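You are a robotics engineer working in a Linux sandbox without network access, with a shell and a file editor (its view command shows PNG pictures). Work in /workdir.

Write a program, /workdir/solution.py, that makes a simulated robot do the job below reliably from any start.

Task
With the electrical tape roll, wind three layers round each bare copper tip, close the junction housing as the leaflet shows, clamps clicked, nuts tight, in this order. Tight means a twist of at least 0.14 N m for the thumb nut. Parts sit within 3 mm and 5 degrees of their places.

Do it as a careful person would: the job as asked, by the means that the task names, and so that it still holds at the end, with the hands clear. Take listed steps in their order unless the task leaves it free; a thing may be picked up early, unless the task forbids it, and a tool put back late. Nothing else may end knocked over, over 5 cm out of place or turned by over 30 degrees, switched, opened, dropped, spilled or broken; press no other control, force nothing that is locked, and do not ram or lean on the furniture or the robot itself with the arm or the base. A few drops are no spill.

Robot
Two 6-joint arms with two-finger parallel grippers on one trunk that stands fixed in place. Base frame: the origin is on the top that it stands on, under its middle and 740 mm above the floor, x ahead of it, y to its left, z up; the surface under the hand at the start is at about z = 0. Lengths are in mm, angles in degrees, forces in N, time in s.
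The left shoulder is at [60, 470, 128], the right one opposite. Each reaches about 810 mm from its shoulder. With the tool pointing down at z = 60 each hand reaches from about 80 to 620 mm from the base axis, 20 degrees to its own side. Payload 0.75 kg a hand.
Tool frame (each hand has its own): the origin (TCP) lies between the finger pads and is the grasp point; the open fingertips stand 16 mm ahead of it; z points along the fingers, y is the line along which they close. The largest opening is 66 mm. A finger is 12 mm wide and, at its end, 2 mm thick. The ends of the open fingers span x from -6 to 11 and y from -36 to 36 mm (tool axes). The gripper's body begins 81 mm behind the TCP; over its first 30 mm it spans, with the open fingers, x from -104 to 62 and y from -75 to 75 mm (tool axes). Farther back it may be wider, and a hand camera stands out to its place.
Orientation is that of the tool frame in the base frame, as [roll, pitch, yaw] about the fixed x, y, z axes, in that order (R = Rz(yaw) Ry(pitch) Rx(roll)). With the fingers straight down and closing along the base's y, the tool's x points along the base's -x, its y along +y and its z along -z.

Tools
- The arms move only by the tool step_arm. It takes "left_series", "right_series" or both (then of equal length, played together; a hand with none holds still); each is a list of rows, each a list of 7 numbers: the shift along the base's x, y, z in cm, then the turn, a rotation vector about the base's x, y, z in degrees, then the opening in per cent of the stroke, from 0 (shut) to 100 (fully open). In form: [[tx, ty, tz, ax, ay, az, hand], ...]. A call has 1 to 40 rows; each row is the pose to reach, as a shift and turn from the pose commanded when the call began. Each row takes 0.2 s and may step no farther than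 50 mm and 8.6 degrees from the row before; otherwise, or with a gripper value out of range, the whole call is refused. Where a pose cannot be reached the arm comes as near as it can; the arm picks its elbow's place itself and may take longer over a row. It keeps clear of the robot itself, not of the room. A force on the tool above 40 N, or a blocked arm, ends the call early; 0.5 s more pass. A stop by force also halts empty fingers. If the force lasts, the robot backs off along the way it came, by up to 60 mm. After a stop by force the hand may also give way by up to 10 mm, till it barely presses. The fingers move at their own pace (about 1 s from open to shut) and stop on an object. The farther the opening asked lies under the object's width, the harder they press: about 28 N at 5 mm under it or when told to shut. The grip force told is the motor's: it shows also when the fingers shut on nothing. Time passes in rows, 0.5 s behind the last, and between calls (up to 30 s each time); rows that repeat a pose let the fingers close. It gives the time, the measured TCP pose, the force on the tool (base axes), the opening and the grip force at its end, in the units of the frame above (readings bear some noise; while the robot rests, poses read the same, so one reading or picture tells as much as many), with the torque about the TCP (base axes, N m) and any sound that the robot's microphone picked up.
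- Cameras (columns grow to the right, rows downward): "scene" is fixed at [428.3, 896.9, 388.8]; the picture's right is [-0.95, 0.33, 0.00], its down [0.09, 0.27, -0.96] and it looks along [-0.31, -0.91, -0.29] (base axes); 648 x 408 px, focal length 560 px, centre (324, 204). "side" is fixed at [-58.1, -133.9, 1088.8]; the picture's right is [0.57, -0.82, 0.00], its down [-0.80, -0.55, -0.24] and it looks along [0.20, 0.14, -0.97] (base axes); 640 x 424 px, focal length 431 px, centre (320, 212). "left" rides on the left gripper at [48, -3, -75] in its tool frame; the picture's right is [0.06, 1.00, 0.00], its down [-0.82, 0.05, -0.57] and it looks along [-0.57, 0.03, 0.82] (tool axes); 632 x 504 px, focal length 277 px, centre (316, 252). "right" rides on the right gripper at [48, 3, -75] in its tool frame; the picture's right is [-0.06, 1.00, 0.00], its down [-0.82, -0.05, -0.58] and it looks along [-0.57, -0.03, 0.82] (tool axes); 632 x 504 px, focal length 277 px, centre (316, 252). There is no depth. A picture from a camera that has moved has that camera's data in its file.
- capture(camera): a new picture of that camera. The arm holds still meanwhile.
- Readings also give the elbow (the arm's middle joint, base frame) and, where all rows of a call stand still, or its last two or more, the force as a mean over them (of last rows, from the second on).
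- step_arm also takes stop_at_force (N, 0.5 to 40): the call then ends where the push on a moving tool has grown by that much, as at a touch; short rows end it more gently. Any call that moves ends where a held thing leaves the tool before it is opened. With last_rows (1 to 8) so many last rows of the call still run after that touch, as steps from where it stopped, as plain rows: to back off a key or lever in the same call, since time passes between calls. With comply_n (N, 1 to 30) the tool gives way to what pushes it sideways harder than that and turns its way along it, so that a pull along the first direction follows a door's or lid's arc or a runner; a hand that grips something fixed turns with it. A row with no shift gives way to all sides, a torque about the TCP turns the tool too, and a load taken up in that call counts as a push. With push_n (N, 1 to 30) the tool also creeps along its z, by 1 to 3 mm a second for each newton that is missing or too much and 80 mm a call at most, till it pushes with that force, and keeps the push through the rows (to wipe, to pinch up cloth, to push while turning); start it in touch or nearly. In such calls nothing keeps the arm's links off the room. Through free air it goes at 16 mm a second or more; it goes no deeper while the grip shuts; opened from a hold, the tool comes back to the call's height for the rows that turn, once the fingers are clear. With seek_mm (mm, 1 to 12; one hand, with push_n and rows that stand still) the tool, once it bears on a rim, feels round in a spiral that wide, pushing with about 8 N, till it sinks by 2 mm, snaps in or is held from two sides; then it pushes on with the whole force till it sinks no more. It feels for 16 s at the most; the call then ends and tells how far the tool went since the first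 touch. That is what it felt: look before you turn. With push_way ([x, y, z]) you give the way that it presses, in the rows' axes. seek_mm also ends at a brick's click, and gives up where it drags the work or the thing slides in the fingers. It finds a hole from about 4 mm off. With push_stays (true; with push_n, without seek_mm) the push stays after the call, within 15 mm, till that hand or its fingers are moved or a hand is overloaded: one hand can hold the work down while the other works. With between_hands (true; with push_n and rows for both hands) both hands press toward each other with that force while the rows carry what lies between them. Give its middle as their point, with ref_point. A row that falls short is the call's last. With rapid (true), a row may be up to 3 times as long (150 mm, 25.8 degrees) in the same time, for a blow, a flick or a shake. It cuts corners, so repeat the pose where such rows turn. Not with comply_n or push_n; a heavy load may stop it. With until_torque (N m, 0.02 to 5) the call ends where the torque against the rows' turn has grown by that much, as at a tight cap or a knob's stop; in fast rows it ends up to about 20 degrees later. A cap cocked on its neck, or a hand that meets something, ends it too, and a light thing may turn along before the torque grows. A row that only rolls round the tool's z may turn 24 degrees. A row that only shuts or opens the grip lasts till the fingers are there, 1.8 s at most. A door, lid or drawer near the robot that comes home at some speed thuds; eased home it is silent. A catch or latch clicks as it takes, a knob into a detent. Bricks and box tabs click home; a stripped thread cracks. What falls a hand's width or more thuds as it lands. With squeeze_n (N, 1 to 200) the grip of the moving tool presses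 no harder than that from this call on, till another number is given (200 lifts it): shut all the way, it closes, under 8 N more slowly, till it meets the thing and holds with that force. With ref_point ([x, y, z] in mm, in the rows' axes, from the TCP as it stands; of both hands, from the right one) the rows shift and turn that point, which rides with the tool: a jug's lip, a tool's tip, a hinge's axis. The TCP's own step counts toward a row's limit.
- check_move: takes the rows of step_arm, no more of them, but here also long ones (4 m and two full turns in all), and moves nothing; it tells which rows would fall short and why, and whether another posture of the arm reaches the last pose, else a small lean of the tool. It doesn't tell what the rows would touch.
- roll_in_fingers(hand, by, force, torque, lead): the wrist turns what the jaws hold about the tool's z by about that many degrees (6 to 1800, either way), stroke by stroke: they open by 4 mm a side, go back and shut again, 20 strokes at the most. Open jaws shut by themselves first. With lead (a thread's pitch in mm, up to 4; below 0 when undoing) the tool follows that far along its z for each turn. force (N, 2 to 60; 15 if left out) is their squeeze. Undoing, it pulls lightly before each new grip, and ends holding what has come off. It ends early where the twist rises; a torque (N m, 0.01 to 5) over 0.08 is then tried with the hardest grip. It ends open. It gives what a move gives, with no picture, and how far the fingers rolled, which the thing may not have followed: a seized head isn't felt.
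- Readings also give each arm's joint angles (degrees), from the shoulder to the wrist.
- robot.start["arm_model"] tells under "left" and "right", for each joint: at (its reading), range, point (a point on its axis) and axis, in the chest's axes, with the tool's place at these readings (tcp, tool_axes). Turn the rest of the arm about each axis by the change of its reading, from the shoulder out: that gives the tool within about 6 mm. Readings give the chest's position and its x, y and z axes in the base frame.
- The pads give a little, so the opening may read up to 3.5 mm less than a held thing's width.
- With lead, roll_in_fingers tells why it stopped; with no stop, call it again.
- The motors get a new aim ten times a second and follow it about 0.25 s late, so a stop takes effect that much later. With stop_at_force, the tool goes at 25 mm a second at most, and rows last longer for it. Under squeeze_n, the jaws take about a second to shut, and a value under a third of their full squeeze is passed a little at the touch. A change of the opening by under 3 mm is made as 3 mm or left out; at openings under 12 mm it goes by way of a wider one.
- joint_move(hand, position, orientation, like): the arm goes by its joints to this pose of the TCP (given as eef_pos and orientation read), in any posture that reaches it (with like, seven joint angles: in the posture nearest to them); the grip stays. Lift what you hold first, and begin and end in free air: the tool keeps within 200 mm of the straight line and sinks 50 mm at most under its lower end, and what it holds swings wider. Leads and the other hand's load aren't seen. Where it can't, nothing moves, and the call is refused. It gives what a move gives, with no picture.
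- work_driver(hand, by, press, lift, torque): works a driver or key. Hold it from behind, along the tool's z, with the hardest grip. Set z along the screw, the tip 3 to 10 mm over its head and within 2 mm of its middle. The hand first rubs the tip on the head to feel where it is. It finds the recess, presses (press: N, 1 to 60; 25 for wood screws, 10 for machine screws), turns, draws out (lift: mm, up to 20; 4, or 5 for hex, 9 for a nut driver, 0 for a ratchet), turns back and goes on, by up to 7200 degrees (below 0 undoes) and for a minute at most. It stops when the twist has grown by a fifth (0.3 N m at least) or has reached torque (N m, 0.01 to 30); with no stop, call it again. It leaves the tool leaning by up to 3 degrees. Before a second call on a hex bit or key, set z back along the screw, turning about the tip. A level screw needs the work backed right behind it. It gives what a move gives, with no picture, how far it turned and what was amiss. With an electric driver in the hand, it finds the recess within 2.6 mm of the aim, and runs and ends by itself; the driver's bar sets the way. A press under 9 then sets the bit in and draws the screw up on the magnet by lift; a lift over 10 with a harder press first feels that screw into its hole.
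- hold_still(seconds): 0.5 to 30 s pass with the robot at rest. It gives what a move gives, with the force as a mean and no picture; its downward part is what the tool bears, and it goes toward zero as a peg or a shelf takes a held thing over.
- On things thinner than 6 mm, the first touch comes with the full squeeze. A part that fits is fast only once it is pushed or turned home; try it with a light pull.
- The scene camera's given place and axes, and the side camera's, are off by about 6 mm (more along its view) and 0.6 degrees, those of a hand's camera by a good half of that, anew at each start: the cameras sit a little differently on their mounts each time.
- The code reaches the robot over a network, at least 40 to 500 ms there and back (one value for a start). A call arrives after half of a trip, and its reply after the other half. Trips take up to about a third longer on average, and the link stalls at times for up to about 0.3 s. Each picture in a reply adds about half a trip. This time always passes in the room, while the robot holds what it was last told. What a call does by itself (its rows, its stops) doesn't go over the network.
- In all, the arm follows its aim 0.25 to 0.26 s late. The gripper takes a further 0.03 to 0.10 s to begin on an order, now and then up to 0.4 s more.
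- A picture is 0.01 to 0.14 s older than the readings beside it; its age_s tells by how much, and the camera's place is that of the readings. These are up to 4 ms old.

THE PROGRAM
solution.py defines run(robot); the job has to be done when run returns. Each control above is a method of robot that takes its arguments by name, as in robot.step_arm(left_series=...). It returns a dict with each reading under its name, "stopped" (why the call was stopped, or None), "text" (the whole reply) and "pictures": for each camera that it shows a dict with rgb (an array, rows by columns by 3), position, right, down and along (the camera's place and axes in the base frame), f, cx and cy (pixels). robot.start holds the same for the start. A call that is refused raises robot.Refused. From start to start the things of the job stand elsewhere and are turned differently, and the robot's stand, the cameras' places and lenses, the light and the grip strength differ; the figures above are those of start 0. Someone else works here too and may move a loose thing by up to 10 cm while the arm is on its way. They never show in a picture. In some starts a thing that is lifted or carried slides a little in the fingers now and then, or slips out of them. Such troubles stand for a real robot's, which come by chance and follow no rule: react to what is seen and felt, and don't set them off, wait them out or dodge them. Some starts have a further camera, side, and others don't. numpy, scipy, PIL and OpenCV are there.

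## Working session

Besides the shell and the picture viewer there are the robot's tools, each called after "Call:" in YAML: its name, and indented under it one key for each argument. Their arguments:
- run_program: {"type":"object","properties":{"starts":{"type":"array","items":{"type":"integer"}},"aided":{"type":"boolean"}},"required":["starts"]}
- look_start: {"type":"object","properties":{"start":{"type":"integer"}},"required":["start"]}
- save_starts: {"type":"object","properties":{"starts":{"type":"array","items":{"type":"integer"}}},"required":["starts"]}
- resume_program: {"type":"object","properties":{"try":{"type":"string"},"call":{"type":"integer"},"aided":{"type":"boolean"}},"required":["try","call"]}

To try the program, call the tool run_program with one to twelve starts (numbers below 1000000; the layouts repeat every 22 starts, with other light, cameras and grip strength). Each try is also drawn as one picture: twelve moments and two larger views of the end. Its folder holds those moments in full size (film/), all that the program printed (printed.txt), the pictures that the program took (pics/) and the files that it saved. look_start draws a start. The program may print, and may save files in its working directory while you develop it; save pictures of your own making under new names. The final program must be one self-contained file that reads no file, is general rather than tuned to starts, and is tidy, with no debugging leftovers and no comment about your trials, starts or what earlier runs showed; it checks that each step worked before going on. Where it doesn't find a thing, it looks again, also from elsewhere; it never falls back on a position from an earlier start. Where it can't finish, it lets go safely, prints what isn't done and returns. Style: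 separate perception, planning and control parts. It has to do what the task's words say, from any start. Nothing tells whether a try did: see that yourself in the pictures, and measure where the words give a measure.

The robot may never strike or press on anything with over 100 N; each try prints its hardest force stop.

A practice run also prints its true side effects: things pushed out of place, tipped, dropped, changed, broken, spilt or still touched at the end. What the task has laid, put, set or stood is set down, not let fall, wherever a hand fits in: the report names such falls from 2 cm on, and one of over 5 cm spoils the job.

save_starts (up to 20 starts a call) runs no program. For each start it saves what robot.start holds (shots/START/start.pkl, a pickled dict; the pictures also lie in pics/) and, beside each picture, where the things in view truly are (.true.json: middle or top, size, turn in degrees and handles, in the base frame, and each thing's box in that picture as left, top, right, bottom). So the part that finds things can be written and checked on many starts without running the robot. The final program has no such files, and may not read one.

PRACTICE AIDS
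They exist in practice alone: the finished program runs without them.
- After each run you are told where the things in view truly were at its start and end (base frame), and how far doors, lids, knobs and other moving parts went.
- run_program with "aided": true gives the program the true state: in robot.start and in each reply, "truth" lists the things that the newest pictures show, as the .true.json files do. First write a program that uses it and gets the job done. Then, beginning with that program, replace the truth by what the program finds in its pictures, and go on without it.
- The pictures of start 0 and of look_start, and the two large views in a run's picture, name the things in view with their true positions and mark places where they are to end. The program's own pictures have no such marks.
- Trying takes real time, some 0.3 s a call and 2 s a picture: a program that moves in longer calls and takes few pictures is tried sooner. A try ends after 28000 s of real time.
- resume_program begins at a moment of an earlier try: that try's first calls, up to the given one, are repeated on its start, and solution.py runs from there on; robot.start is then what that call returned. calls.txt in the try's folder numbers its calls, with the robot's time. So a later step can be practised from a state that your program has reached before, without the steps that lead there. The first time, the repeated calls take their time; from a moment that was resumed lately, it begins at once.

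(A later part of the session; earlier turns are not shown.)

```bash
cd /workdir && ls && wc -l src/*.py dev/*.py && cat src/00_geometry.py src/18_errors.py
```

```text
__pycache__
build.sh
dev
pics
runs
shots
solution.py
src
start0
tools.py
   156 src/00_geometry.py
   316 src/10_perception.py
   269 src/14_parts.py
    32 src/16_joints.py
    76 src/18_errors.py
   309 src/20_planning.py
   274 src/30_control.py
   335 src/40_workbench.py
   242 src/90_job.py
    29 dev/ba.py
    28 dev/base0.py
    55 dev/collect005.py
    20 dev/det.py
    13 dev/dims.py
     7 dev/ed.py
    50 dev/fake.py
    69 dev/fing.py
    47 dev/fric.py
    87 dev/geo.py
   112 dev/head.py
    71 dev/head_old.py
    18 dev/kin.py
    30 dev/kin2.py
    36 dev/kin3.py
    30 dev/lib.py
    36 dev/plans.py
    15 dev/tmap.py
    31 dev/tri.py
    33 dev/x1.py
    54 dev/x2.py
    49 dev/x3.py
    72 dev/x4.py
     9 dev/x5.py
    72 dev/x6.py
    63 dev/x7.py
    20 dev/x8.py
  3165 total
"""Tape two wire joints, bend them flat and close their junction housing.

Lengths are in mm, angles in degrees, forces in N. Poses are in the base frame unless
said otherwise. The file has five parts: geometry, perception, planning, control, the job.
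"""
import itertools
import re
from collections import namedtuple
from functools import partial

import cv2
import numpy as np
from scipy.linalg import block_diag
from scipy.ndimage import gaussian_filter1d
from scipy.spatial.transform import Rotation


class Trouble(Exception):
    """A step could not be done."""


# ======================================================================================
# Geometry: poses, and the measures of the robot and of the things
# ======================================================================================

X, Y, Z = np.eye(3)


def rot(vector):
    return Rotation.from_rotvec(np.asarray(vector, float), degrees=True).as_matrix()


def rotvec(matrix):
    return Rotation.from_matrix(matrix).as_rotvec(degrees=True)


def unit(vectors):
    return vectors / np.maximum(np.linalg.norm(vectors, axis=-1, keepdims=True), 1e-9)


def wrap(angle, period=360.0):
    return (angle + period / 2) % period - period / 2


def bearing(vector):
    return np.degrees(np.arctan2(vector[1], vector[0]))


def heading(angle):
    return rot(Z * angle) @ X


def pointing_down(yaw=0.0, pitch=0.0):
    """Tool axes with the fingers down. At yaw 0 the hand's camera looks along +x, and a
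    positive pitch turns it further down."""
    return rot(Z * yaw) @ rot(Y * pitch) @ np.diag([-1.0, 1.0, -1.0])


class Pose:
    def __init__(self, p=(0, 0, 0), R=np.eye(3)):
        self.p = np.array(p, float)
        self.R = np.array(R, float)

    def __matmul__(self, other):
        return Pose(self(other.p), self.R @ other.R)

    def __call__(self, points):
        return np.asarray(points, float) @ self.R.T + self.p

    def inv(self):
        return Pose(-self.R.T @ self.p, self.R.T)

    def shifted(self, shift):
        return Pose(self.p + shift, self.R)

    def moved(self, twist):
        """Shifted by twist[:3] and turned about its own origin by twist[3:]."""
        return Pose(self.p + twist[:3], rot(twist[3:]) @ self.R)

    def twist_to(self, other):
        return np.r_[other.p - self.p, rotvec(other.R @ self.R.T)]

    @property
    def yaw(self):
        return bearing(self.R[:, 0])


def lying(x, y, yaw=0.0, z=0.0):
    return Pose((x, y, z), rot(Z * yaw))


class Chain:
    """Kinematics of one arm: waist, shoulder, elbow, forearm roll, wrist pitch, tool roll."""

    UPPER_ARM, FOREARM, HAND = 305.94, 300.0, 199.7
    LOW = np.array([-172.0, -88.0, 14.0, -172.0, 12.0, -171.0])
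    HIGH = np.array([172.0, 79.0, 172.0, 172.0, 123.0, 171.0])

    def __init__(self, side):
        self.shoulder = np.array([60.0, 470.0 * side, 128.0])

    def joints(self, pose):
        a, b = self.UPPER_ARM, self.FOREARM
        wrist = pose.p - self.HAND * pose.R[:, 2] - self.shoulder
        elbow = np.arccos(np.clip((wrist @ wrist - a * a - b * b) / (2 * a * b), -1, 1))
        lean = (np.arctan2(np.hypot(*wrist[:2]), wrist[2])
                - np.arctan2(b * np.sin(elbow), a + b * np.cos(elbow)))
        waist, lean, elbow = bearing(wrist), np.degrees(lean), np.degrees(elbow)
        m = (rot(Z * waist) @ rot(Y * (lean + elbow))).T @ pose.R
        return np.r_[waist, lean, elbow, bearing(m[:, 2]),
                     np.degrees(np.arccos(np.clip(m[2, 2], -1, 1))),
                     bearing((-m[2, 0], m[2, 1]))]

    def links(self, q):
        """The tool's pose, and each joint's axis and a point on it."""
        waist = rot(Z * q[0])
        upper, fore = waist @ rot(Y * q[1]), waist @ rot(Y * (q[1] + q[2]))
        rolled = fore @ rot(Z * q[3])
        tool = rolled @ rot(Y * q[4]) @ rot(Z * q[5])
        elbow = self.shoulder + self.UPPER_ARM * upper[:, 2]
        wrist = elbow + self.FOREARM * fore[:, 2]
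        axes = np.array([Z, waist[:, 1], waist[:, 1], fore[:, 2], rolled[:, 1], tool[:, 2]])
        points = np.array([self.shoulder, self.shoulder, elbow, wrist, wrist, wrist])
        return Pose(wrist + self.HAND * tool[:, 2], tool), axes, points

    def pose(self, q):
        return self.links(q)[0]

    def jacobian(self, q):
        """The tool's twist for one degree of each joint."""
        tool, axes, points = self.links(q)
        return np.vstack([np.radians(np.cross(axes, tool.p - points)).T, axes.T])

    def gravity(self, q):
        """The torque of the arm's weight on each joint, in N m."""
        tool, axes, points = self.links(q)
        masses = [((points[1] + points[2]) / 2, 0.8, 1), ((points[2] + points[3]) / 2, 0.75, 2),
                  (points[3] + 80 * tool.R[:, 2], 0.9, 5)]
        return np.array([sum(axes[i] @ np.cross(at - points[i], -9.81e-3 * kg * Z)
                             for at, kg, last in masses if i <= last) for i in range(6)])

    def margin(self, q):
        """How many degrees the joints stay within their limits; negative if out of reach."""
        return min((q - self.LOW).min(), (self.HIGH - q).min())


# The housing's frame lies on the table under its middle, with y along the lead.
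BOARD = np.array([60.0, 160.0, 11.9])          # half width, half length, height
BOX = np.array([40.0, 75.0, 47.6])
BOX_INSIDE = np.array([36.4, 71.45])
STUD_Y, STUD_TOP, THREAD_LENGTH = 64.0, 58.5, 7.2
PIN_X, PIN_Y, PIN_TOP = 12.0, 112.5, 22.8
JOINT_PIVOT = np.array([-14.0, 45.0, 24.0])    # the other one lies opposite
JOINT_LENGTH, COPPER_LENGTH = 78.0, 12.5

FINGERTIP = 16.2                               # ahead of the TCP


# ---- Where the hands truly are

class ArmErrors:
    """Learns how far the tool truly lies from its reading, as a Gaussian process over the
    joint angles, from views of the housing."""

    BASE = np.array([10.0, 10.0, 3.0, 1.0, 1.0, 2.5])
    LOCAL = np.array([0.6, 0.6, 0.5, 0.15, 0.15, 0.15])
    NOISE = np.array([0.2, 0.2, 0.2, 0.05, 0.05, 0.05])

    def __init__(self, chain):
        self.chain = chain
        self.postures, self.features, self.tools, self.noises = [], [], [], []

    def features_at(self, q):
        tool, jacobian = self.chain.pose(q), self.chain.jacobian(q)
        base = np.eye(6)
        base[:3, 3:] = np.radians(np.cross(np.eye(3), tool.p - self.chain.shoulder)).T
        return np.hstack([2 * jacobian, base * self.BASE,
                          np.kron(np.eye(2), tool.R) * (1.5, 1.5, 1.5, 0.7, 0.7, 0.7),
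                          jacobian * self.chain.gravity(q) * (0, 0.3, 0.5, 2, 2, 2),
                          0.7 * jacobian * np.sin(np.radians(q)),
                          0.7 * jacobian * np.cos(np.radians(q))])

    def covariance_with(self, q, features):
        near = np.exp(-0.5 * np.square((np.array(self.postures) - q) / 18).sum(1))
        return (features @ np.vstack(self.features).T
                + np.kron(near, np.diag(self.LOCAL ** 2)))

    def add(self, q, tool, information):
        self.postures.append(q)
        self.features.append(self.features_at(q))
        self.tools.append(tool)
        self.noises.append(np.linalg.inv(information + 1e-4 * np.eye(6)) + np.diag(self.NOISE ** 2))
        self.solve()

    def change_frame(self, change):
        self.tools = [change @ tool for tool in self.tools]
        self.solve()

    def solve(self):
        joint = np.vstack([self.covariance_with(*each)
                           for each in zip(self.postures, self.features)])
        self.inverse = np.linalg.inv(joint + block_diag(*self.noises))
        self.weights = self.inverse @ np.concatenate(
            [self.chain.pose(q).twist_to(tool) for q, tool in zip(self.postures, self.tools)])

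    def shoulder(self):
        """Where the arm's shoulder seems to be."""
        shift = np.vstack(self.features)[:, 6:9].T @ self.weights * self.BASE[:3]
        return self.chain.shoulder + shift

    def twist(self, q):
        if not self.postures:
            return np.zeros(6)
        return self.covariance_with(q, self.features_at(q)) @ self.weights

    def spread(self, q):
        features = self.features_at(q)
        spread = features @ features.T + np.diag(self.LOCAL ** 2 + self.NOISE ** 2)
        if self.postures:
            shared = self.covariance_with(q, features)
            spread -= shared @ self.inverse @ shared.T
        return spread

    def true_pose(self, q):
        return self.chain.pose(q).moved(self.twist(q))

    def joints_for(self, pose, rounds=3):
        """The joint readings at which the tool truly has this pose."""
        q = self.chain.joints(pose)
        for _ in range(rounds):
            q = self.chain.joints(pose.moved(-self.twist(q)))
        return q
```

```bash
cd /workdir && cat src/20_planning.py
```

```text
# ======================================================================================
# Planning
# ======================================================================================

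def box_points(low, high, spacing):
    """Points all over the surface of a box."""
    axes = [np.linspace(a, b, int(np.ceil(abs(b - a) / spacing)) + 1) for a, b in zip(low, high)]
    points = np.array(list(itertools.product(*axes)))
    return points[((points == low) | (points == high)).any(1)]


FINGER_POINTS = np.vstack([np.linspace(a, b, 10) for a, b in (
    ((-1, 0, 16.2), (-27, 6, -47)), ((9, 0, 16.2), (19, 6, -47)),
    ((-1, 2.3, 16.2), (-27, 30, -47)), ((9, 2.3, 16.2), (21, 30, -47)))]
    + [box_points((-27, 5, -70), (32, 35, -45), 15)])
BODY_POINTS = np.vstack([box_points(*each, 18) for each in (
    ((-20, -75, -100), (25, 75, -70)), ((25, -20, -100), (60, 20, -76)),
    ((-104, -22, -125), (-20, 22, -88)), ((-116, -22, -135), (-70, 22, -108)),
    ((-35, -40, -220), (35, 40, -100)))])
# The robot's camera pole and its arms' feet, as cylinders: two ends and a radius.
ROBOT_PARTS = [((0, 0, 0), (0, 0, 57), 50), ((0, 0, 0), (0, 0, 98), 32),
               ((0, 0, 98), (-165, 0, 570), 21),
               ((60, 470, 0), (60, 470, 180), 68), ((60, -470, 0), (60, -470, 180), 68)]


def hand_points(gap):
    finger = FINGER_POINTS + Y * gap / 2
    return np.vstack([finger, finger * (1, -1, 1), BODY_POINTS])


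def distance_beyond(beyond):
    return (np.linalg.norm(np.maximum(beyond, 0), axis=1) + np.minimum(beyond.max(1), 0)).min()


def box_distance(points, pose, half):
    return distance_beyond(np.abs(pose.inv()(points)) - half)


def cylinder_distance(points, a, b, radius):
    axis, offsets = np.subtract(b, a), points - np.add(a, b) / 2
    along = offsets @ unit(axis)
    across = np.linalg.norm(offsets - np.outer(along, unit(axis)), axis=1)
    return distance_beyond(np.c_[across - radius, np.abs(along) - np.linalg.norm(axis) / 2])


class Part:
    def __init__(self, kind, pose):
        self.kind, self.pose = kind, pose

    def sits_at(self, pose):
        twist = self.pose.twist_to(pose)
        return np.abs(twist[:3]).max() < 3.5 and np.abs(twist[3:]).max() < 5

    def distance(self, points):
        half = self.kind.half
        if self.kind in (ROLL, NUT):
            return cylinder_distance(points, self.pose(-Z * half), self.pose(Z * half), half[0])
        return box_distance(points, self.pose, half)


class Scene:
    """What is known to stand on the table."""

    def __init__(self, housing):
        self.housing = housing
        self.loose, self.fitted = [], []
        self.table = TableMap()
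        self.upright = {1, -1}

    @property
    def covered(self):
        return any(part.kind is COVER for part in self.fitted)

    def end(self, side):
        """The housing's frame, turned so that this end (1 or -1) is the one at +y."""
        return self.housing @ lying(0, 0, 90 - 90 * side)

    def solids(self):
        """The housing and what is fitted to it, as boxes that stand on the table: for each
        the pose of its foot, and its half width, half length and height."""
        solids = [(self.housing, BOARD), (self.housing, BOX)]
        for side in (1, -1):
            solids.append((self.end(side) @ Pose(Y * STUD_Y), np.array([3, 3, STUD_TOP])))
            if side in self.upright:
                solids.append((self.end(side) @ Pose(JOINT_PIVOT * (1, 1, 0)),
                               np.array([4, 4, JOINT_PIVOT[2] + JOINT_LENGTH])))
        return solids + [(lying(*part.pose.p[:2], part.pose.yaw), corner + Z * part.pose.p[2])
                         for part in self.fitted for corner in part.kind.blocks()]

    def level_at(self, point):
        local = np.abs(self.housing.inv()(point)[:2])
        if self.covered and (local < BOX[:2]).all():
            return BOX[2] + COVER.PLATE
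        return BOARD[2] if (local < BOARD[:2]).all() else 0.0

    def clearance(self, points, ignore=None, floor=0.0):
        """How far the points are from everything that stands higher than the floor."""
        distances = [cylinder_distance(points, *each) for each in ROBOT_PARTS]
        distances += [part.distance(points) for part in self.loose if part is not ignore]
        distances += [box_distance(points, pose, size) for pose, size in self.solids()
                      if size[2] > floor + 3]
        return min(*distances, self.table.distance(points))


# ---- Grasps

def grasp_at(point, pad, turn):
    """The tool in a part's frame, with the tool's point `pad` on the part's `point`."""
    return Pose(np.asarray(point, float) - turn @ pad, turn)


Grasp = namedtuple("Grasp", "tool width cost")
GRASPS = {
    ROLL: [Grasp(grasp_at(Z * 1.2, (4, 0, 10.7), pointing_down(0, pitch)), 49, -pitch / 15)
           for pitch in (0, -15)],
    NUT: [Grasp(grasp_at(Z * 1.0, (0.5, 0, 10.2), pointing_down()), 22, 0)]
    + [Grasp(grasp_at((0, 0, 0), (4, 0, 12.5), pointing_down(0, pitch)), 22, 1)
       for pitch in (12, -20, 40, -50, 90)],
    COVER: [Grasp(grasp_at(Z * 3.0, (4, 0, 10.7), pointing_down(90, pitch)), 30, -pitch / 15)
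            for pitch in (0, -15)],
    CLAMP: [Grasp(grasp_at((0, 0, 0), (5.5, 0, 12.5), pointing_down(90, pitch)), 40, pitch % 90 > 0)
            for pitch in (0, 20, -20, 40, -50, 90, -90, 70, -70, 110, -110, 130, 180)]
    + [Grasp(grasp_at((x, 0, 0), (5.5, 0, 12.5), rot(X * turn) @ pointing_down()),
             16 if turn % 180 == 0 else 20, 2.5)
       for turn in (0, 90, 180, -90) for x in (-11, 11)],
}
SHUT_TIPS = np.array([4, 0, FINGERTIP])
PLAY = 14.0         # how much wider than a part the fingers open
HOVER = 42.0        # height above a grasp from which the hand looks and comes down
ROOM = 20.0         # a clearance that is as good as any
DETOUR = 3.0        # the gain in rating that is worth setting a part down on the way
Plan = namedtuple("Plan", "rating arm grasp start goal direct")


class Errand:
    """Where a part has to go: to one of the goals, held in one of the grasps. With `shifts`
    it is not let go there, but moved about by these."""

    def __init__(self, kind, goals, grasps=None, shifts=None):
        self.kind, self.goals, self.shifts = kind, goals, shifts
        self.grasps = grasps or GRASPS[kind]


def rate_hand(scene, arm, tool, gap, floor, ignore=None):
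    """Rates the room that the hand has at a pose and straight above it; below 0 it has none."""
    if tool.R[2, 2] > -0.6 or abs(tool.R[2, 1]) > 0.3:
        return -np.inf
    above = tool.shifted(Z * HOVER)
    room = min(ROOM, arm.margin(tool), arm.margin(above))
    if room < 0:
        return room - 100
    points = hand_points(gap)
    room = min(room, 2 * (tool(BODY_POINTS)[:, 2].min() - floor) - 8,
               scene.clearance(np.vstack([tool(points), above(points)]), ignore, floor))
    awkward = np.abs(arm.chain.joints(tool)[[3, 5]]).sum() / 300 + 30 * abs(tool.R[2, 1])
    return min(room, 4.5 + room * 0.35) - awkward


def best_pose(scene, arm, part, grasp, poses, shifts=None):
    """Of these poses of the part, the one at which the hand has most room, and its rating."""
    gap = grasp.width if shifts else min(grasp.width + PLAY, arm.STROKE)
    best = (-np.inf, None)
    for pose in poses:
        rating = np.inf
        for at in map(pose.shifted, shifts or [0]):
            floor = min(at.p[2] - np.abs(at.R[2]) @ part.kind.half, STUD_TOP)
            rating = min(rating, rate_hand(scene, arm, at @ grasp.tool, gap, floor, part) - grasp.cost)
            if rating <= best[0]:
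                break
        else:
            best = (rating, pose)
    return best


def alike(kind, pose):
    return [pose @ symmetry for symmetry in kind.symmetries]


def stopovers(scene, part):
    """Poses on free spots of the table near the housing at which a part may be set down."""
    kind, spots = part.kind, []
    body = box_points(-kind.half, kind.half, 15)
    grid = np.array(list(itertools.product(range(100, 400, 20), range(-340, 360, 20))))
    for spot in grid[np.argsort(np.linalg.norm(grid - scene.housing.p[:2] * (1.3, 0.5), axis=1))]:
        if (len(spots) < 8 and all(np.linalg.norm(spot - other) > 70 for other in spots)
                and scene.clearance(Pose((*spot, 8))(body), part) > 32):
            spots.append(spot)
    yaws = (0,) if kind in (ROLL, NUT) else range(0, 180, 30)
    return [kind.resting(*spot, yaw + scene.housing.yaw, rest) for spot in spots for yaw in yaws
            for rest in kind.rests[:3 if kind is CLAMP else 1]]


def plan_carry(scene, arms, part, errand):
    """The next carry that brings a part to its goal: straight there, or to a free spot from
    which it is taken in another way."""
    kind = part.kind
    ways = list(itertools.product(arms, GRASPS[kind]))

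    def ratings(poses, shifts=None):
        found = [best_pose(scene, arm, part, grasp, poses, shifts) for arm, grasp in ways]
        return np.array([each[0] for each in found]), [each[1] for each in found]

    first, starts = ratings(alike(kind, part.pose))
    last, goals = ratings(errand.goals, errand.shifts)
    last[[not any(grasp is each for each in errand.grasps) for _, grasp in ways]] = -np.inf
    onward = last
    if np.minimum(first, last).max() < min(first.max(), last.max()) - DETOUR:
        table = [ratings(alike(kind, stop)) for stop in stopovers(scene, part)]
        room = np.array([each[0] for each in table]).reshape(-1, len(ways))
        for _ in range(2 if table else 0):
            worth = np.minimum(room, onward).max(1)
            through = np.minimum(room, worth[:, None])
            onward = np.maximum(last, through.max(0) - DETOUR)
    rating = np.minimum(first - (onward > last) * DETOUR, onward)
    way = int((rating + 0.01 * np.maximum(onward, -ROOM)).argmax())
    direct = onward[way] == last[way]
    goal = goals[way] if direct else table[through[:, way].argmax()][1][way]
    return Plan(rating[way] + DETOUR * (not direct), *ways[way], starts[way], goal, direct)


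def plan_press(scene, arms, point):
    """The arm, and its tool's pose, with which shut fingers best press down on a point."""
    ways = [(arm, grasp_at(point, SHUT_TIPS, pointing_down(yaw)))
            for arm in arms for yaw in range(0, 360, 30)]
    return max(ways, key=lambda way: rate_hand(scene, *way, 0, point[2])
               - np.abs(way[0].chain.joints(way[1]) - way[0].q).max() / 100)


# ---- Tape and joints

ORBIT = 47.0        # the radius on which the roll's middle circles a tip


def copper(scene, side):
    return scene.end(side)(JOINT_PIVOT + Z * (JOINT_LENGTH - COPPER_LENGTH / 2))


def taping_errand(scene, sides):
    """The roll has to circle these tips, held level, with the hand's camera looking ahead."""
    housing = scene.housing
    shifts = [copper(scene, side) - housing.p + ORBIT * heading(angle)
              for side in sides for angle in range(0, 360, 45)]
    shifts += [copper(scene, side) - housing.p + Z * 70 for side in sides]
    return Errand(ROLL, [housing @ lying(0, 0, yaw) for yaw in range(-45, 46, 15)], shifts=shifts)


def touching_side(arm, tool, tip):
    """The bearing from which the roll's rim is pressed on a tip: one at which the camera sees
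    the tip, and near the way in which the arm gives without rising or sinking."""
    sideways = bearing(tip - arm.chain.shoulder) + 90
    return tool.yaw + np.clip(wrap(sideways - tool.yaw, 180), -35, 35)


def lifted(arm, tool, height):
    """The tool so much higher, leaning away from the shoulder as far as the reach requires."""
    axis = unit(np.cross(Z, arm.chain.shoulder - tool.p))
    poses = [tool.moved(np.r_[Z * height, lean * axis]) for lean in range(0, 41, 5)]
    return max(poses, key=lambda pose: min(arm.margin(pose), 6))


def pusher(end, side, angle):
    """The pose in which shut fingers lie against a joint that is bent by this angle."""
    point = JOINT_PIVOT + rot(X * angle) @ (0, 5.5, 46)
    return end @ grasp_at(point, SHUT_TIPS, rot(-X * 25) @ pointing_down(90 - 90 * side))


# ---- Routes

def straight_path(chain, start, goal, shares):
    """Poses at these shares of the straight way. The tool turns the way its joints allow."""
    q0, q1, twist = chain.joints(start), chain.joints(goal), start.twist_to(goal)
    if np.linalg.norm(twist[3:]) < 20 and np.abs(q1 - q0)[3:].max() < 150:
        return [start.moved(share * twist) for share in shares]
    return [Pose(start.p + share * twist[:3], chain.pose(q0 + share * (q1 - q0)).R)
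            for share in shares]


def plan_route(scene, arm, start, goal, points, ignore):
    """Waypoints from start to goal along which the points, in the tool's frame, stay clear."""
    def room_at(pose):
        return min(scene.clearance(pose(points), ignore), 5 * arm.margin(pose))

    def room_along(route):
        poses = [pose for a, b in zip([start] + route, route) for pose in straight_path(
            arm.chain, a, b, np.linspace(0, 1, 2 + int(np.abs(a.twist_to(b) * (1, 1, 1, 3, 3, 3)).max() / 15)))]
        jumps = np.abs(np.diff([arm.chain.joints(pose) for pose in poses], axis=0)).max()
        return min(map(room_at, poses)) if jumps < 45 else -np.inf

    def routes():
        yield [goal]
        for height in (max(start.p[2], goal.p[2]), 110, 150, 190):
            rise, fall = (Pose((*end.p[:2], max(height, end.p[2])), end.R) for end in (start, goal))
            yield [rise, fall, goal]
            for y in (goal.p[1] / 2 + 110 * arm.side, 260 * arm.side):
                via = np.array([240, y, max(height, 110)])
                yield [rise, Pose(via, goal.R), fall, goal]
                yield [rise, Pose(via, start.R), Pose(via, goal.R), fall, goal]

    wanted = min(ROOM, room_at(start) - 2, room_at(goal) - 2)
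    best = (-np.inf, None)
    for route in routes():
        best = max(best, (room_along(route), route), key=lambda each: each[0])
        if best[0] >= wanted:
            break
    if best[0] < min(wanted, 3):
        raise Trouble(f"no clear way for the {arm.name} hand to {goal.p.round()}")
    return best[1]
```

```bash
cd /workdir && cat src/30_control.py
```

```text
# ======================================================================================
# Control
# ======================================================================================

Held = namedtuple("Held", "part grasp in_tool as_taken gap")


class Friction:
    """Learns by how much each joint's aim has to lead it, beyond its sag, before the joint
    moves: the middle and the half width of its dead band."""

    def __init__(self):
        self.state = np.c_[np.zeros(6), [0.32, 0.48, 0.55, 0.15, 0.12, 0.3]]
        self.spread = np.tile(spread_of(0.3, 0.1), (6, 1, 1))

    def reset(self):
        self.state[:, 0] = 0
        self.spread[:, 0, 0] += 0.1

    def lead(self, ways):
        return self.state[:, 0] + ways * self.state[:, 1]

    def learn(self, lead, ways, moved):
        travel = np.abs(moved).max()
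        self.spread[:, 0, 0] += (0.03 + 0.01 * min(travel, 40)) ** 2
        for i, way in enumerate(ways):
            middle, band = self.state[i]
            edge, noise = lead[i], 0.11 + 0.015 * min(travel, 12)
            if way == 0:
                if abs(moved[i]) < 0.25:
                    continue
                way = np.sign(moved[i])
            elif way * moved[i] < 0.06:
                edge = way * max(way * edge + 0.12, way * middle + band)
            row = np.array([1.0, way])
            gain = self.spread[i] @ row / (row @ self.spread[i] @ row + noise ** 2)
            self.state[i] += gain * (edge - row @ self.state[i])
            self.spread[i] -= np.outer(gain, row @ self.spread[i])
        self.state = np.clip(self.state, (-2.5, 0.06), (2.5, 1.0))


class Pull:
    """Learns how far the taut tape draws the roll off its aim at each bearing from the tip."""

    def __init__(self):
        self.weights = np.diag([-4.0, -4.0, 0.0])
        self.spread = spread_of(3, 3, 2)

    def at(self, angle):
        return (heading(angle) + Z) @ self.weights

    def learn(self, angle, shift):
        row = heading(angle) + Z
        self.spread += spread_of(0.2, 0.2, 0.4)
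        gain = self.spread @ row / (row @ self.spread @ row + 1.0)
        self.weights += np.outer(gain, np.clip(shift - self.at(angle), -5, 5))
        self.spread -= np.outer(gain, row @ self.spread)


class Arm:
    """One arm with its gripper and camera, moved in true poses."""

    ROW_TIME, ROW_SHIFT, ROW_TURN, CALL_ROWS = 0.2, 48.0, 8.3, 40
    STROKE = 66.1
    WEIGHTS = np.array([1.0, 1.0, 0.5, 0.7, 0.7, 1.2])      # of a miss in each axis
    SAG = np.array([0.0, 0.135, 0.19, 1.5, 0.7, 0.0])       # degrees for each N m of weight
    JERK = np.array([0.08, 0.1, 0.1, 0.13, 0.15, 0.1])      # by which a joint misses a small step

    def __init__(self, robot, name, side):
        self.robot, self.name, self.side = robot, name, side
        self.chain = Chain(side)
        self.errors = ArmErrors(self.chain)
        self.friction = Friction()
        self.take_readings(robot.start)
        self.aim = self.reading
        self.opening = self.STROKE
        self.held = None
        self.sounds = []
        picture = robot.start["pictures"][name]
        self.table_colours = [table_colour(picture)]
        axes = np.column_stack([picture["right"], picture["down"], picture["along"]])
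        self.mount = self.reading.inv() @ Pose(picture["position"],
                                               Rotation.from_matrix(axes).as_matrix())

    def take_readings(self, reply):
        self.reply = reply
        turn = Rotation.from_euler("xyz", reply[self.name + "_orientation"], degrees=True)
        self.reading = Pose(reply[self.name + "_eef_pos"], turn.as_matrix())
        self.q = self.chain.joints(self.reading)
        self.force = np.array(reply[self.name + "_ft_force"])
        self.moment = np.array(reply[self.name + "_moment"])
        self.gap = reply[self.name + "_finger_gap"]

    @property
    def pose(self):
        return self.errors.true_pose(self.q)

    def look(self):
        picture = self.robot.capture(camera=self.name)["pictures"][self.name]
        self.table_colours.append(table_colour(picture))
        table = np.median(self.table_colours, axis=0)
        return self.update(View(picture, table, self.pose, self.mount, self.gap, self.q))

    def update(self, view):
        """Give one of this arm's views the best known pose of its camera."""
        view.tool, view.mount = self.errors.true_pose(view.posture), self.mount
        view.hide_fingers()
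        return view

    def take_reply(self, reply):
        self.take_readings(reply)
        self.sounds += re.findall(r"heard: (.*)", reply["text"])

    def sag(self, q):
        return self.SAG * self.chain.gravity(q)

    def aim_for(self, q, ways=0):
        """The aim that brings the joints to q when they come these ways."""
        return self.chain.pose(q - self.sag(q) + self.friction.lead(ways))

    def anchor(self):
        """Give the robot an aim outright, at which the arm rests where it is: for a beginning,
        and after the robot has changed the aim by itself."""
        self.friction.reset()
        self.aim = self.aim_for(self.q)
        try:
            self.take_reply(self.robot.joint_move(
                hand=self.name, position=self.aim.p.tolist(),
                orientation=Rotation.from_matrix(self.aim.R).as_euler("xyz", degrees=True).tolist(),
                like=self.reply[self.name + "_joint angles"]))
        except self.robot.Refused:
            self.aim = self.reading

    def play(self, twists, **options):
        """One call of rows, each a twist from the aim. Returns why it ended early, or None."""
        percent = float(np.clip(100 * self.opening / self.STROKE, 0, 100))
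        series = [[*(twist * (0.1, 0.1, 0.1, 1, 1, 1)).tolist(), percent] for twist in twists]
        reply = self.robot.step_arm(**{self.name + "_series": series}, **options)
        self.take_reply(reply)
        self.aim = self.aim.moved(twists[-1])
        short = re.search(r"hand out of reach.*", reply["text"])
        if short or "push_n" in options or "commanded pose is now" in reply["text"]:
            self.anchor()
        if self.held and self.gap < self.held.gap - 5:
            name, self.held = self.held.part.kind.name, None
            raise Trouble(f"the {name} has left the fingers")
        return reply["stopped"] or (short and short.group())

    def send(self, aims, **options):
        """Pass through these aims, one a row where their steps allow that."""
        rows, last = [], self.aim
        for aim in aims:
            step = last.twist_to(aim)
            parts = int(max(np.linalg.norm(step[:3]) / self.ROW_SHIFT,
                            np.linalg.norm(step[3:]) / self.ROW_TURN)) + 1
            rows += [last.moved(step * (k + 1) / parts) for k in range(parts)]
            last = aim
        for first in range(0, len(rows), self.CALL_ROWS):
            batch = rows[first:first + self.CALL_ROWS]
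            stopped = self.play([self.aim.twist_to(row) for row in batch], **options)
            if stopped:
                return stopped
        return None

    def roll(self, angle, speed, **options):
        """Turn the last joint alone, clockwise for a positive angle."""
        count = int(np.ceil(abs(angle) / (speed * self.ROW_TIME)))
        axis = np.r_[0, 0, 0, self.aim.R[:, 2]]
        return self.play([axis * angle * min(k + 1, count) / count for k in range(count + 1)], **options)

    def follow(self, poses, touching=False, **options):
        """Pass through these true poses, one a row, leading each joint by its friction."""
        start = anchor = self.q
        ways, aims = np.zeros(6), []
        for pose in poses:
            q = self.errors.joints_for(pose)
            going = np.abs(q - anchor) > 0.03
            ways = np.where(going, np.sign(q - anchor), ways)
            anchor = np.where(going, q, anchor)
            aims.append(self.aim_for(q, ways))
        stopped = self.send(aims + aims[-1:], **options)
        if not (stopped or touching):
            lead = self.chain.joints(self.aim) + self.sag(self.q) - self.q
            self.friction.learn(lead, ways, self.q - start)
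        return stopped

    def path(self, target, speed):
        """One pose a row along the straight way to the target, easing in and out."""
        start = self.pose
        length = max(np.linalg.norm(target.p - start.p),
                     3 * np.abs(self.chain.joints(target) - self.chain.joints(start)).max())
        count = max(1, int(np.ceil(1.5 * length / (speed * self.ROW_TIME))))
        return straight_path(self.chain, start, target,
                             0.5 - 0.5 * np.cos(np.pi * np.arange(1, count + 1) / count))

    def miss(self, target):
        twist = self.pose.twist_to(target) * self.WEIGHTS
        return max(np.linalg.norm(twist[:3]), np.linalg.norm(twist[3:]))

    def nearer(self, target):
        """A pose near the target that takes only those joints whose step outweighs its jerk."""
        miss = self.pose.twist_to(target) * self.WEIGHTS
        jacobian = self.chain.jacobian(self.q) * self.WEIGHTS[:, None]
        options = []
        for joints in list(itertools.product((0, 1), repeat=6))[1:]:
            moving = jacobian * joints
            step = np.linalg.lstsq(moving, miss, rcond=None)[0]
            options.append((np.sum((miss - moving @ step) ** 2) + np.sum((moving * self.JERK) ** 2), step))
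        return self.errors.true_pose(self.q + min(options, key=lambda each: each[0])[1])

    def margin(self, target):
        return self.chain.margin(self.errors.joints_for(target, rounds=1))

    def go(self, target, speed=150.0, within=None, **options):
        """Move to a true pose; with `within`, correct until the tool is that near.
        Returns why the move ended early, or None."""
        if self.margin(target) < 0:
            raise Trouble(f"the {self.name} arm does not reach {target.p.round()}")
        stopped = self.follow(self.path(target, speed), **options)
        for _ in range(7 if within else 0):
            if stopped or self.miss(target) < within:
                return stopped
            stopped = self.follow(self.path(self.nearer(target), 20.0), **options)
        if within and not stopped and self.miss(target) > within + 4:
            self.friction.reset()
            return "it does not get to its aim"
        return stopped

    def sink(self, target, beyond):
        """Come straight down in small steps until something bears the tool, at most so far
        beyond the target. The steps are the smaller the stiffer the arm is."""
        lever = np.hypot(*(target.p - self.chain.shoulder)[:2])
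        step = np.clip((lever / 200) ** 2, 1.0, 4.0)
        for height in np.arange(self.pose.p[2] - target.p[2] - step, -beyond - step, -step):
            stopped = self.go(target.shifted(Z * height), 20, touching=True)
            if stopped or (height < 3 and self.pose.p[2] - target.p[2] - height > 0.5 + step / 2):
                return

    def move(self, target, speed=150.0, within=None):
        """Move through free air."""
        stopped = self.go(target, speed, within)
        if stopped:
            raise Trouble(f"the {self.name} hand was held up: {stopped}")

    @property
    def carried(self):
        """The pose of the held part."""
        return self.pose @ self.held.in_tool

    def placing(self, pose):
        """The tool's pose at which the held part has this pose."""
        return pose @ self.held.in_tool.inv()

    def grip(self, opening, **options):
        """Set the fingers' gap, with the joints at rest in the middle of their dead bands."""
        rows = 2 + int(abs(opening - self.gap) / 12)
        self.opening = opening
        return self.send([self.aim_for(self.q)] * rows, **options)

    def press(self, force, seconds, **options):
        """Push straight down with this force."""
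        self.send([self.aim] * round(seconds / self.ROW_TIME), push_n=force, push_way=[0, 0, -1],
                  **options)

    def sight_housing(self, view, housing, covered=False):
        """Correct the arm's error model, and the view's pose, by the housing in the view."""
        fit = fit_tool_to_housing(view, housing, 4 * self.errors.spread(view.posture), covered)
        if fit.support < 0.6 or fit.count < 60:
            return False
        self.errors.add(view.posture, view.tool.moved(fit.x), fit.information)
        view.tool = self.errors.true_pose(view.posture)
        return True
```

```bash
cd /workdir && cat src/40_workbench.py
```

```text
class Workbench:
    """Both arms and the scene: looking, travelling, picking up and setting down."""

    WANTED = {ROLL: 1, CLAMP: 2, COVER: 1, NUT: 2}

    def __init__(self, robot):
        self.arms = [Arm(robot, "left", 1), Arm(robot, "right", -1)]
        self.scene = None
        self.homes = {}         # for each kind, where a part of it was first picked up

    # ---- Moving about

    @staticmethod
    def survey_pose(arm, y):
        return Pose((200, arm.side * y, 250), pointing_down(-90 * arm.side))

    def park_pose(self, arm):
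        return self.survey_pose(arm, 400)

    def travel(self, arm, goal, within=None):
        """Bring one hand to a pose by a clear way, with the other hand parked."""
        for other in self.arms:
            if other is not arm and other.miss(self.park_pose(other)) > 30:
                self.route(other, self.park_pose(other))
        self.route(arm, goal, within)

    def route(self, arm, goal, within=None):
        route = [goal]
        if self.scene:
            points, ignore = hand_points(arm.gap), None
            if arm.held:
                part, half = arm.held.part, arm.held.part.kind.half
                points = np.vstack([points, arm.held.in_tool(box_points(-half, half, 12))])
                ignore = part
            route = plan_route(self.scene, arm, arm.pose, goal, points, ignore)
        for pose in route:
            if pose is goal or arm.miss(pose) > 8:
                arm.move(pose, 130 if arm.held else 220, within if pose is goal else None)

    def park(self):
        for arm in sorted(self.arms, key=lambda each: each.pose.p[2]):
            self.route(arm, self.park_pose(arm))

    # ---- Looking

    def sweep(self, arm, offset=0.0):
        views = []
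        for y in (590, 470, 350, 230, 110, 0):
            self.travel(arm, self.survey_pose(arm, y).shifted(np.array([1, arm.side, 0]) * offset))
            views.append(arm.look())
        return views

    def get_bearings(self):
        """Calibrate cameras and arms, and find the housing and the loose parts."""
        for arm in sorted(self.arms, key=lambda each: -each.side * each.pose.p[1]):
            arm.anchor()
            self.route(arm, self.park_pose(arm))
        views = {arm: self.sweep(arm) for arm in self.arms}
        for arm in self.arms:
            arm.mount, fit = fit_mount(views[arm])
            if fit.support < 0.6:
                raise Trouble(f"the {arm.name} camera does not show its fingers")
        found = [(*find_housing(arm.update(view)), arm, view)
                 for arm in self.arms for view in views[arm][2:]]
        found.sort(key=lambda each: -each[0])
        if found[0][0] < 0.35:
            raise Trouble("the housing is not in sight")
        self.scene = Scene(found[0][1])
        for score, _, arm, view in found:
            if score > 0.3:
                arm.sight_housing(arm.update(view), self.scene.housing)
        for arm in self.arms[::-1]:
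            self.calibrate(arm)
        left, right = (arm.errors.shoulder() for arm in self.arms)
        middle = np.mean([arm.chain.shoulder for arm in self.arms], axis=0)
        change = lying(*middle[:2]) @ lying(*(left + right)[:2] / 2, bearing(left - right) - 90).inv()
        self.scene.housing = change @ self.scene.housing
        for arm in self.arms:
            arm.errors.change_frame(change)
        self.take_stock([arm.update(view) for arm in self.arms for view in views[arm]])

    def calibrate(self, arm):
        """Look at the housing from several sides and heights."""
        seen = 0
        for x, y, z, yaw, pitch in ((50, 50, 170, 20, 10), (10, 40, 150, -20, -14),
                                    (20, 110, 150, -60, 20), (-10, 110, 145, -110, 0),
                                    (0, 190, 130, -90, -25)):
            goal = Pose(self.scene.housing.p + (x, y * arm.side, z),
                        pointing_down(yaw * arm.side, pitch))
            self.travel(arm, goal)
            seen += arm.sight_housing(arm.look(), self.scene.housing)
        if seen < 3:
            raise Trouble(f"the {arm.name} camera does not make out the housing")

    def take_stock(self, views):
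        """Set the scene's loose parts, and its map of the rest, by these views."""
        scene = self.scene
        sightings = sorted((each for view in views for each in detect_parts(view, scene.level_at)),
                           key=lambda each: -each.score)
        scene.loose = []
        for _, kind, pose in sightings:
            known = scene.fitted + scene.loose
            if (sum(part.kind is kind for part in known) < self.WANTED[kind]
                    and all(np.linalg.norm((part.pose.p - pose.p)[:2]) > 18 for part in known)):
                scene.loose.append(Part(kind, pose))
        scene.table = TableMap()
        for view in views:
            for part in scene.loose:
                hide_part(view, part.kind, part.pose, 8)
            for pose, half in scene.solids():
                view.hide(view.camera.inv()(pose(box_points(half * (-1, -1, 0), half, 1000))), 6)
            scene.table.add(view)
        scene.table.settle()

    def loose(self, kind):
        """The parts of this kind that are not fitted yet; looks again if there is none."""
        for offset in (35, -35, None):
            parts = [part for part in self.scene.loose if part.kind is kind]
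            if parts:
                return parts
            if offset:
                self.look_again(offset)
        raise Trouble(f"no loose {kind.name} is in sight")

    def look_again(self, offset=0.0):
        views = []
        for arm in self.arms:
            self.travel(arm, self.park_pose(arm))
            arm.grip(arm.STROKE)
            views += self.sweep(arm, offset)
        self.take_stock(views)

    def sight_housing(self, arm):
        view = arm.look()
        arm.sight_housing(view, self.scene.housing, self.scene.covered)
        return view

    def track(self, arm, part):
        """Measure a part from close by; whether it is about where it was thought to be."""
        view = arm.look()
        pose, fit = fit_part(view, part.kind, part.pose, spread_of(5, 5, 3, 1.2, 1.2, 5))
        if fit.support > 0.45 and fit.count > 40 and outline_contrast(view, part.kind, pose) > 0.25:
            part.pose = pose
            return True
        return False

    def look_at_held(self, arm, housing=True):
        """Measure how the held part sits in the fingers, and where the housing is."""
        view, held = arm.look(), arm.held
        axes = np.kron(np.eye(2), view.tool.R)
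        for sigmas in ((1.5, 0.5, 0.6, 1.5, 2, 1.5), (5, 1, 5, 3, 8, 3)):
            pose, fit = fit_part(view, held.part.kind, view.tool @ held.as_taken,
                                 axes @ spread_of(*sigmas) @ axes.T, on_table=False)
            if fit.support > 0.55 and fit.count > 30:
                arm.held = held._replace(in_tool=view.tool.inv() @ pose)
                if np.linalg.norm(axes.T @ fit.x / sigmas) < 2.2:
                    break
        if np.abs(held.as_taken.twist_to(arm.held.in_tool)).max() > 3:
            arm.held = arm.held._replace(as_taken=arm.held.in_tool)
        if housing:
            hide_part(view, held.part.kind, arm.carried)
            arm.sight_housing(view, self.scene.housing, self.scene.covered)
        return view

    def measure_fitted(self, arm, part):
        """The pose in which a fitted part is seen near its own, or None."""
        view = arm.look()
        pose, fit = fit_part(view, part.kind, part.pose, spread_of(2, 2, 2.5, 1.5, 1.5, 2),
                             on_table=False)
        return pose if fit.support > 0.35 and fit.count > 25 else None

    def confirm(self, arm, part):
        """Make sure from above a fitted part that it sits in its place."""
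        start = arm.pose
        for lift in (0, 25, 50):
            if lift:
                arm.move(start.shifted(Z * lift), 60)
                self.sight_housing(arm)
            pose = self.measure_fitted(arm, part)
            if pose and part.sits_at(pose):
                return pose
        self.scene.fitted.remove(part)
        raise Trouble(f"the {part.kind.name} does not sit in its place")

    # ---- Picking up and setting down

    def pick(self, part, plan):
        """Take a part as planned. Returns False if it is no longer there."""
        arm, grasp, part.pose = plan.arm, plan.grasp, plan.start
        opening = min(grasp.width + PLAY, arm.STROKE)
        arm.grip(opening)
        self.travel(arm, (part.pose @ grasp.tool).shifted(Z * HOVER), within=3)
        if not self.track(arm, part) or np.linalg.norm(part.pose.p - plan.start.p) > 20:
            return False
        arm.move((part.pose @ grasp.tool).shifted(Z * 24), 50, within=1)
        if not self.track(arm, part):
            return False
        arm.move((part.pose @ grasp.tool).shifted(Z * 7), 50, within=0.7)
        arm.go(part.pose @ grasp.tool, 20, touching=True)
        arm.grip(0, squeeze_n=200)
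        if abs(arm.gap + 1.5 - grasp.width) > 4:
            self.let_go(arm, opening)
            return False
        self.homes.setdefault(part.kind, part.pose)
        in_tool = arm.pose.inv() @ part.pose
        in_tool.p[1] = grasp.tool.inv().p[1]
        arm.held = Held(part, grasp, in_tool, in_tool, arm.gap)
        arm.go(arm.pose.shifted(Z * 25), 50)
        self.look_at_held(arm, housing=False)
        return True

    def let_go(self, arm, opening=None):
        """Open the fingers and lift the hand straight up."""
        opening, arm.held = opening or min(arm.gap + PLAY, arm.STROKE), None
        arm.grip(opening)
        arm.go(arm.pose.shifted(Z * HOVER), 60)

    def set_down(self, arm, goal):
        part = arm.held.part
        self.travel(arm, arm.placing(goal).shifted(Z * 25), within=3)
        self.look_at_held(arm)
        arm.move(arm.placing(goal).shifted(Z * 7), 50, within=1)
        arm.sink(arm.placing(goal), 6)
        part.pose = Pose((*arm.carried.p[:2], goal.p[2]), goal.R)
        self.let_go(arm)

    def set_down_at_one_of(self, arm, poses):
        """Set the held part down where the hand has most room; False if it has none."""
        rating, pose = best_pose(self.scene, arm, arm.held.part, arm.held.grasp, poses)
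        if rating > -2:
            self.set_down(arm, pose)
        return rating > -2

    def put_aside(self, arm):
        part = arm.held.part
        spots = [pose for spot in stopovers(self.scene, part) for pose in alike(part.kind, spot)]
        if not self.set_down_at_one_of(arm, spots):
            raise Trouble(f"no free spot for the {part.kind.name}")

    def free_hands(self):
        """Set down what a hand holds, and draw both hands back from the work."""
        for arm in self.arms:
            if arm.held:
                if arm.pose.p[2] < 150:
                    arm.go(arm.pose.shifted(Z * HOVER), 50, touching=True)
                self.put_aside(arm)
            elif arm.pose.p[2] < 120:
                self.let_go(arm)
        self.park()

    def fetch(self, errand):
        """Take a loose part so that it can go to the errand's goal, if need be by way of free
        spots. Returns the arm that holds it and the goal."""
        for _ in range(9):
            part, plan = max(((part, plan_carry(self.scene, self.arms, part, errand))
                              for part in self.loose(errand.kind)),
                             key=lambda each: each[1].rating + DETOUR * each[1].direct)
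            if plan.rating < -2:
                raise Trouble(f"no room to take the {errand.kind.name}")
            if not self.pick(part, plan):
                self.look_again()
            elif plan.direct:
                return plan.arm, plan.goal
            else:
                self.set_down(plan.arm, plan.goal)
        raise Trouble(f"could not get hold of the {errand.kind.name}")

    # ---- Fitting

    def align(self, arm, goal, within=0.6):
        """Bring the held part to a pose in free air, by sight."""
        for _ in range(3):
            arm.move(arm.placing(goal), 40, within)
            self.look_at_held(arm)
            if arm.miss(arm.placing(goal)) < within + 0.3:
                return

    def lower_onto(self, arm, touch, depth):
        """Lower the held part to the pose at which it meets its pins, and that much further."""
        self.align(arm, touch.shifted(Z * 7), 1.2)
        arm.move(arm.placing(touch.shifted(Z * 3)), 20, within=0.7)
        arm.go(arm.placing(touch.shifted(-Z * depth)), 15, touching=True)

    def slip_on(self, arm, seat, pins):
        """Slip the held part over pins of this height, down to its seat."""
        def on_top():
            return arm.carried.p[2] > seat.p[2] + pins - 4

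        touch = seat.shifted(Z * pins)
        self.travel(arm, arm.placing(touch.shifted(Z * 22)), within=2)
        self.look_at_held(arm)
        for _ in range(4):
            self.lower_onto(arm, touch, 8)
            if on_top():
                arm.press(5, 2)
            if on_top():
                arm.press(8, 1, seek_mm=4)
            if not on_top():
                arm.sink(arm.placing(seat), 4)
                if arm.carried.p[2] < seat.p[2] + 4:
                    return
            arm.go(arm.placing(touch.shifted(Z * 12)), 20, touching=True)
        raise Trouble(f"the {arm.held.part.kind.name} does not go onto its pins")

    def count_as_fitted(self, part, pose):
        def others(parts):
            return [each for each in parts if each is not part and (
                each.kind is not part.kind or np.linalg.norm(each.pose.p - pose.p) > 15)]

        part.pose = pose
        self.scene.loose, self.scene.fitted = others(self.scene.loose), others(self.scene.fitted)
        self.scene.fitted.append(part)

    def part_at(self, kind, seat):
        """The part of this kind that is known to sit at this seat, or None."""
        for part in self.scene.fitted + self.scene.loose:
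            if part.kind is kind and any(map(part.sits_at, alike(kind, seat))):
                self.count_as_fitted(part, seat)
                return part
        return None

    def press_on(self, part, force):
        """Press on the top of a fitted part with shut fingers."""
        arm, tool = plan_press(self.scene, self.arms, part.pose(Z * part.kind.half))
        arm.grip(arm.STROKE)
        self.travel(arm, tool.shifted(Z * 25), within=2)
        tool = tool.shifted((self.confirm(arm, part).p - part.pose.p) * (1, 1, 0))
        arm.grip(0)
        arm.move(tool.shifted(Z * 5), 40, within=1)
        arm.press(force, 3.6)
        arm.go(arm.pose.shifted(Z * HOVER), 40)
        arm.grip(arm.STROKE)
        self.confirm(arm, part)
```

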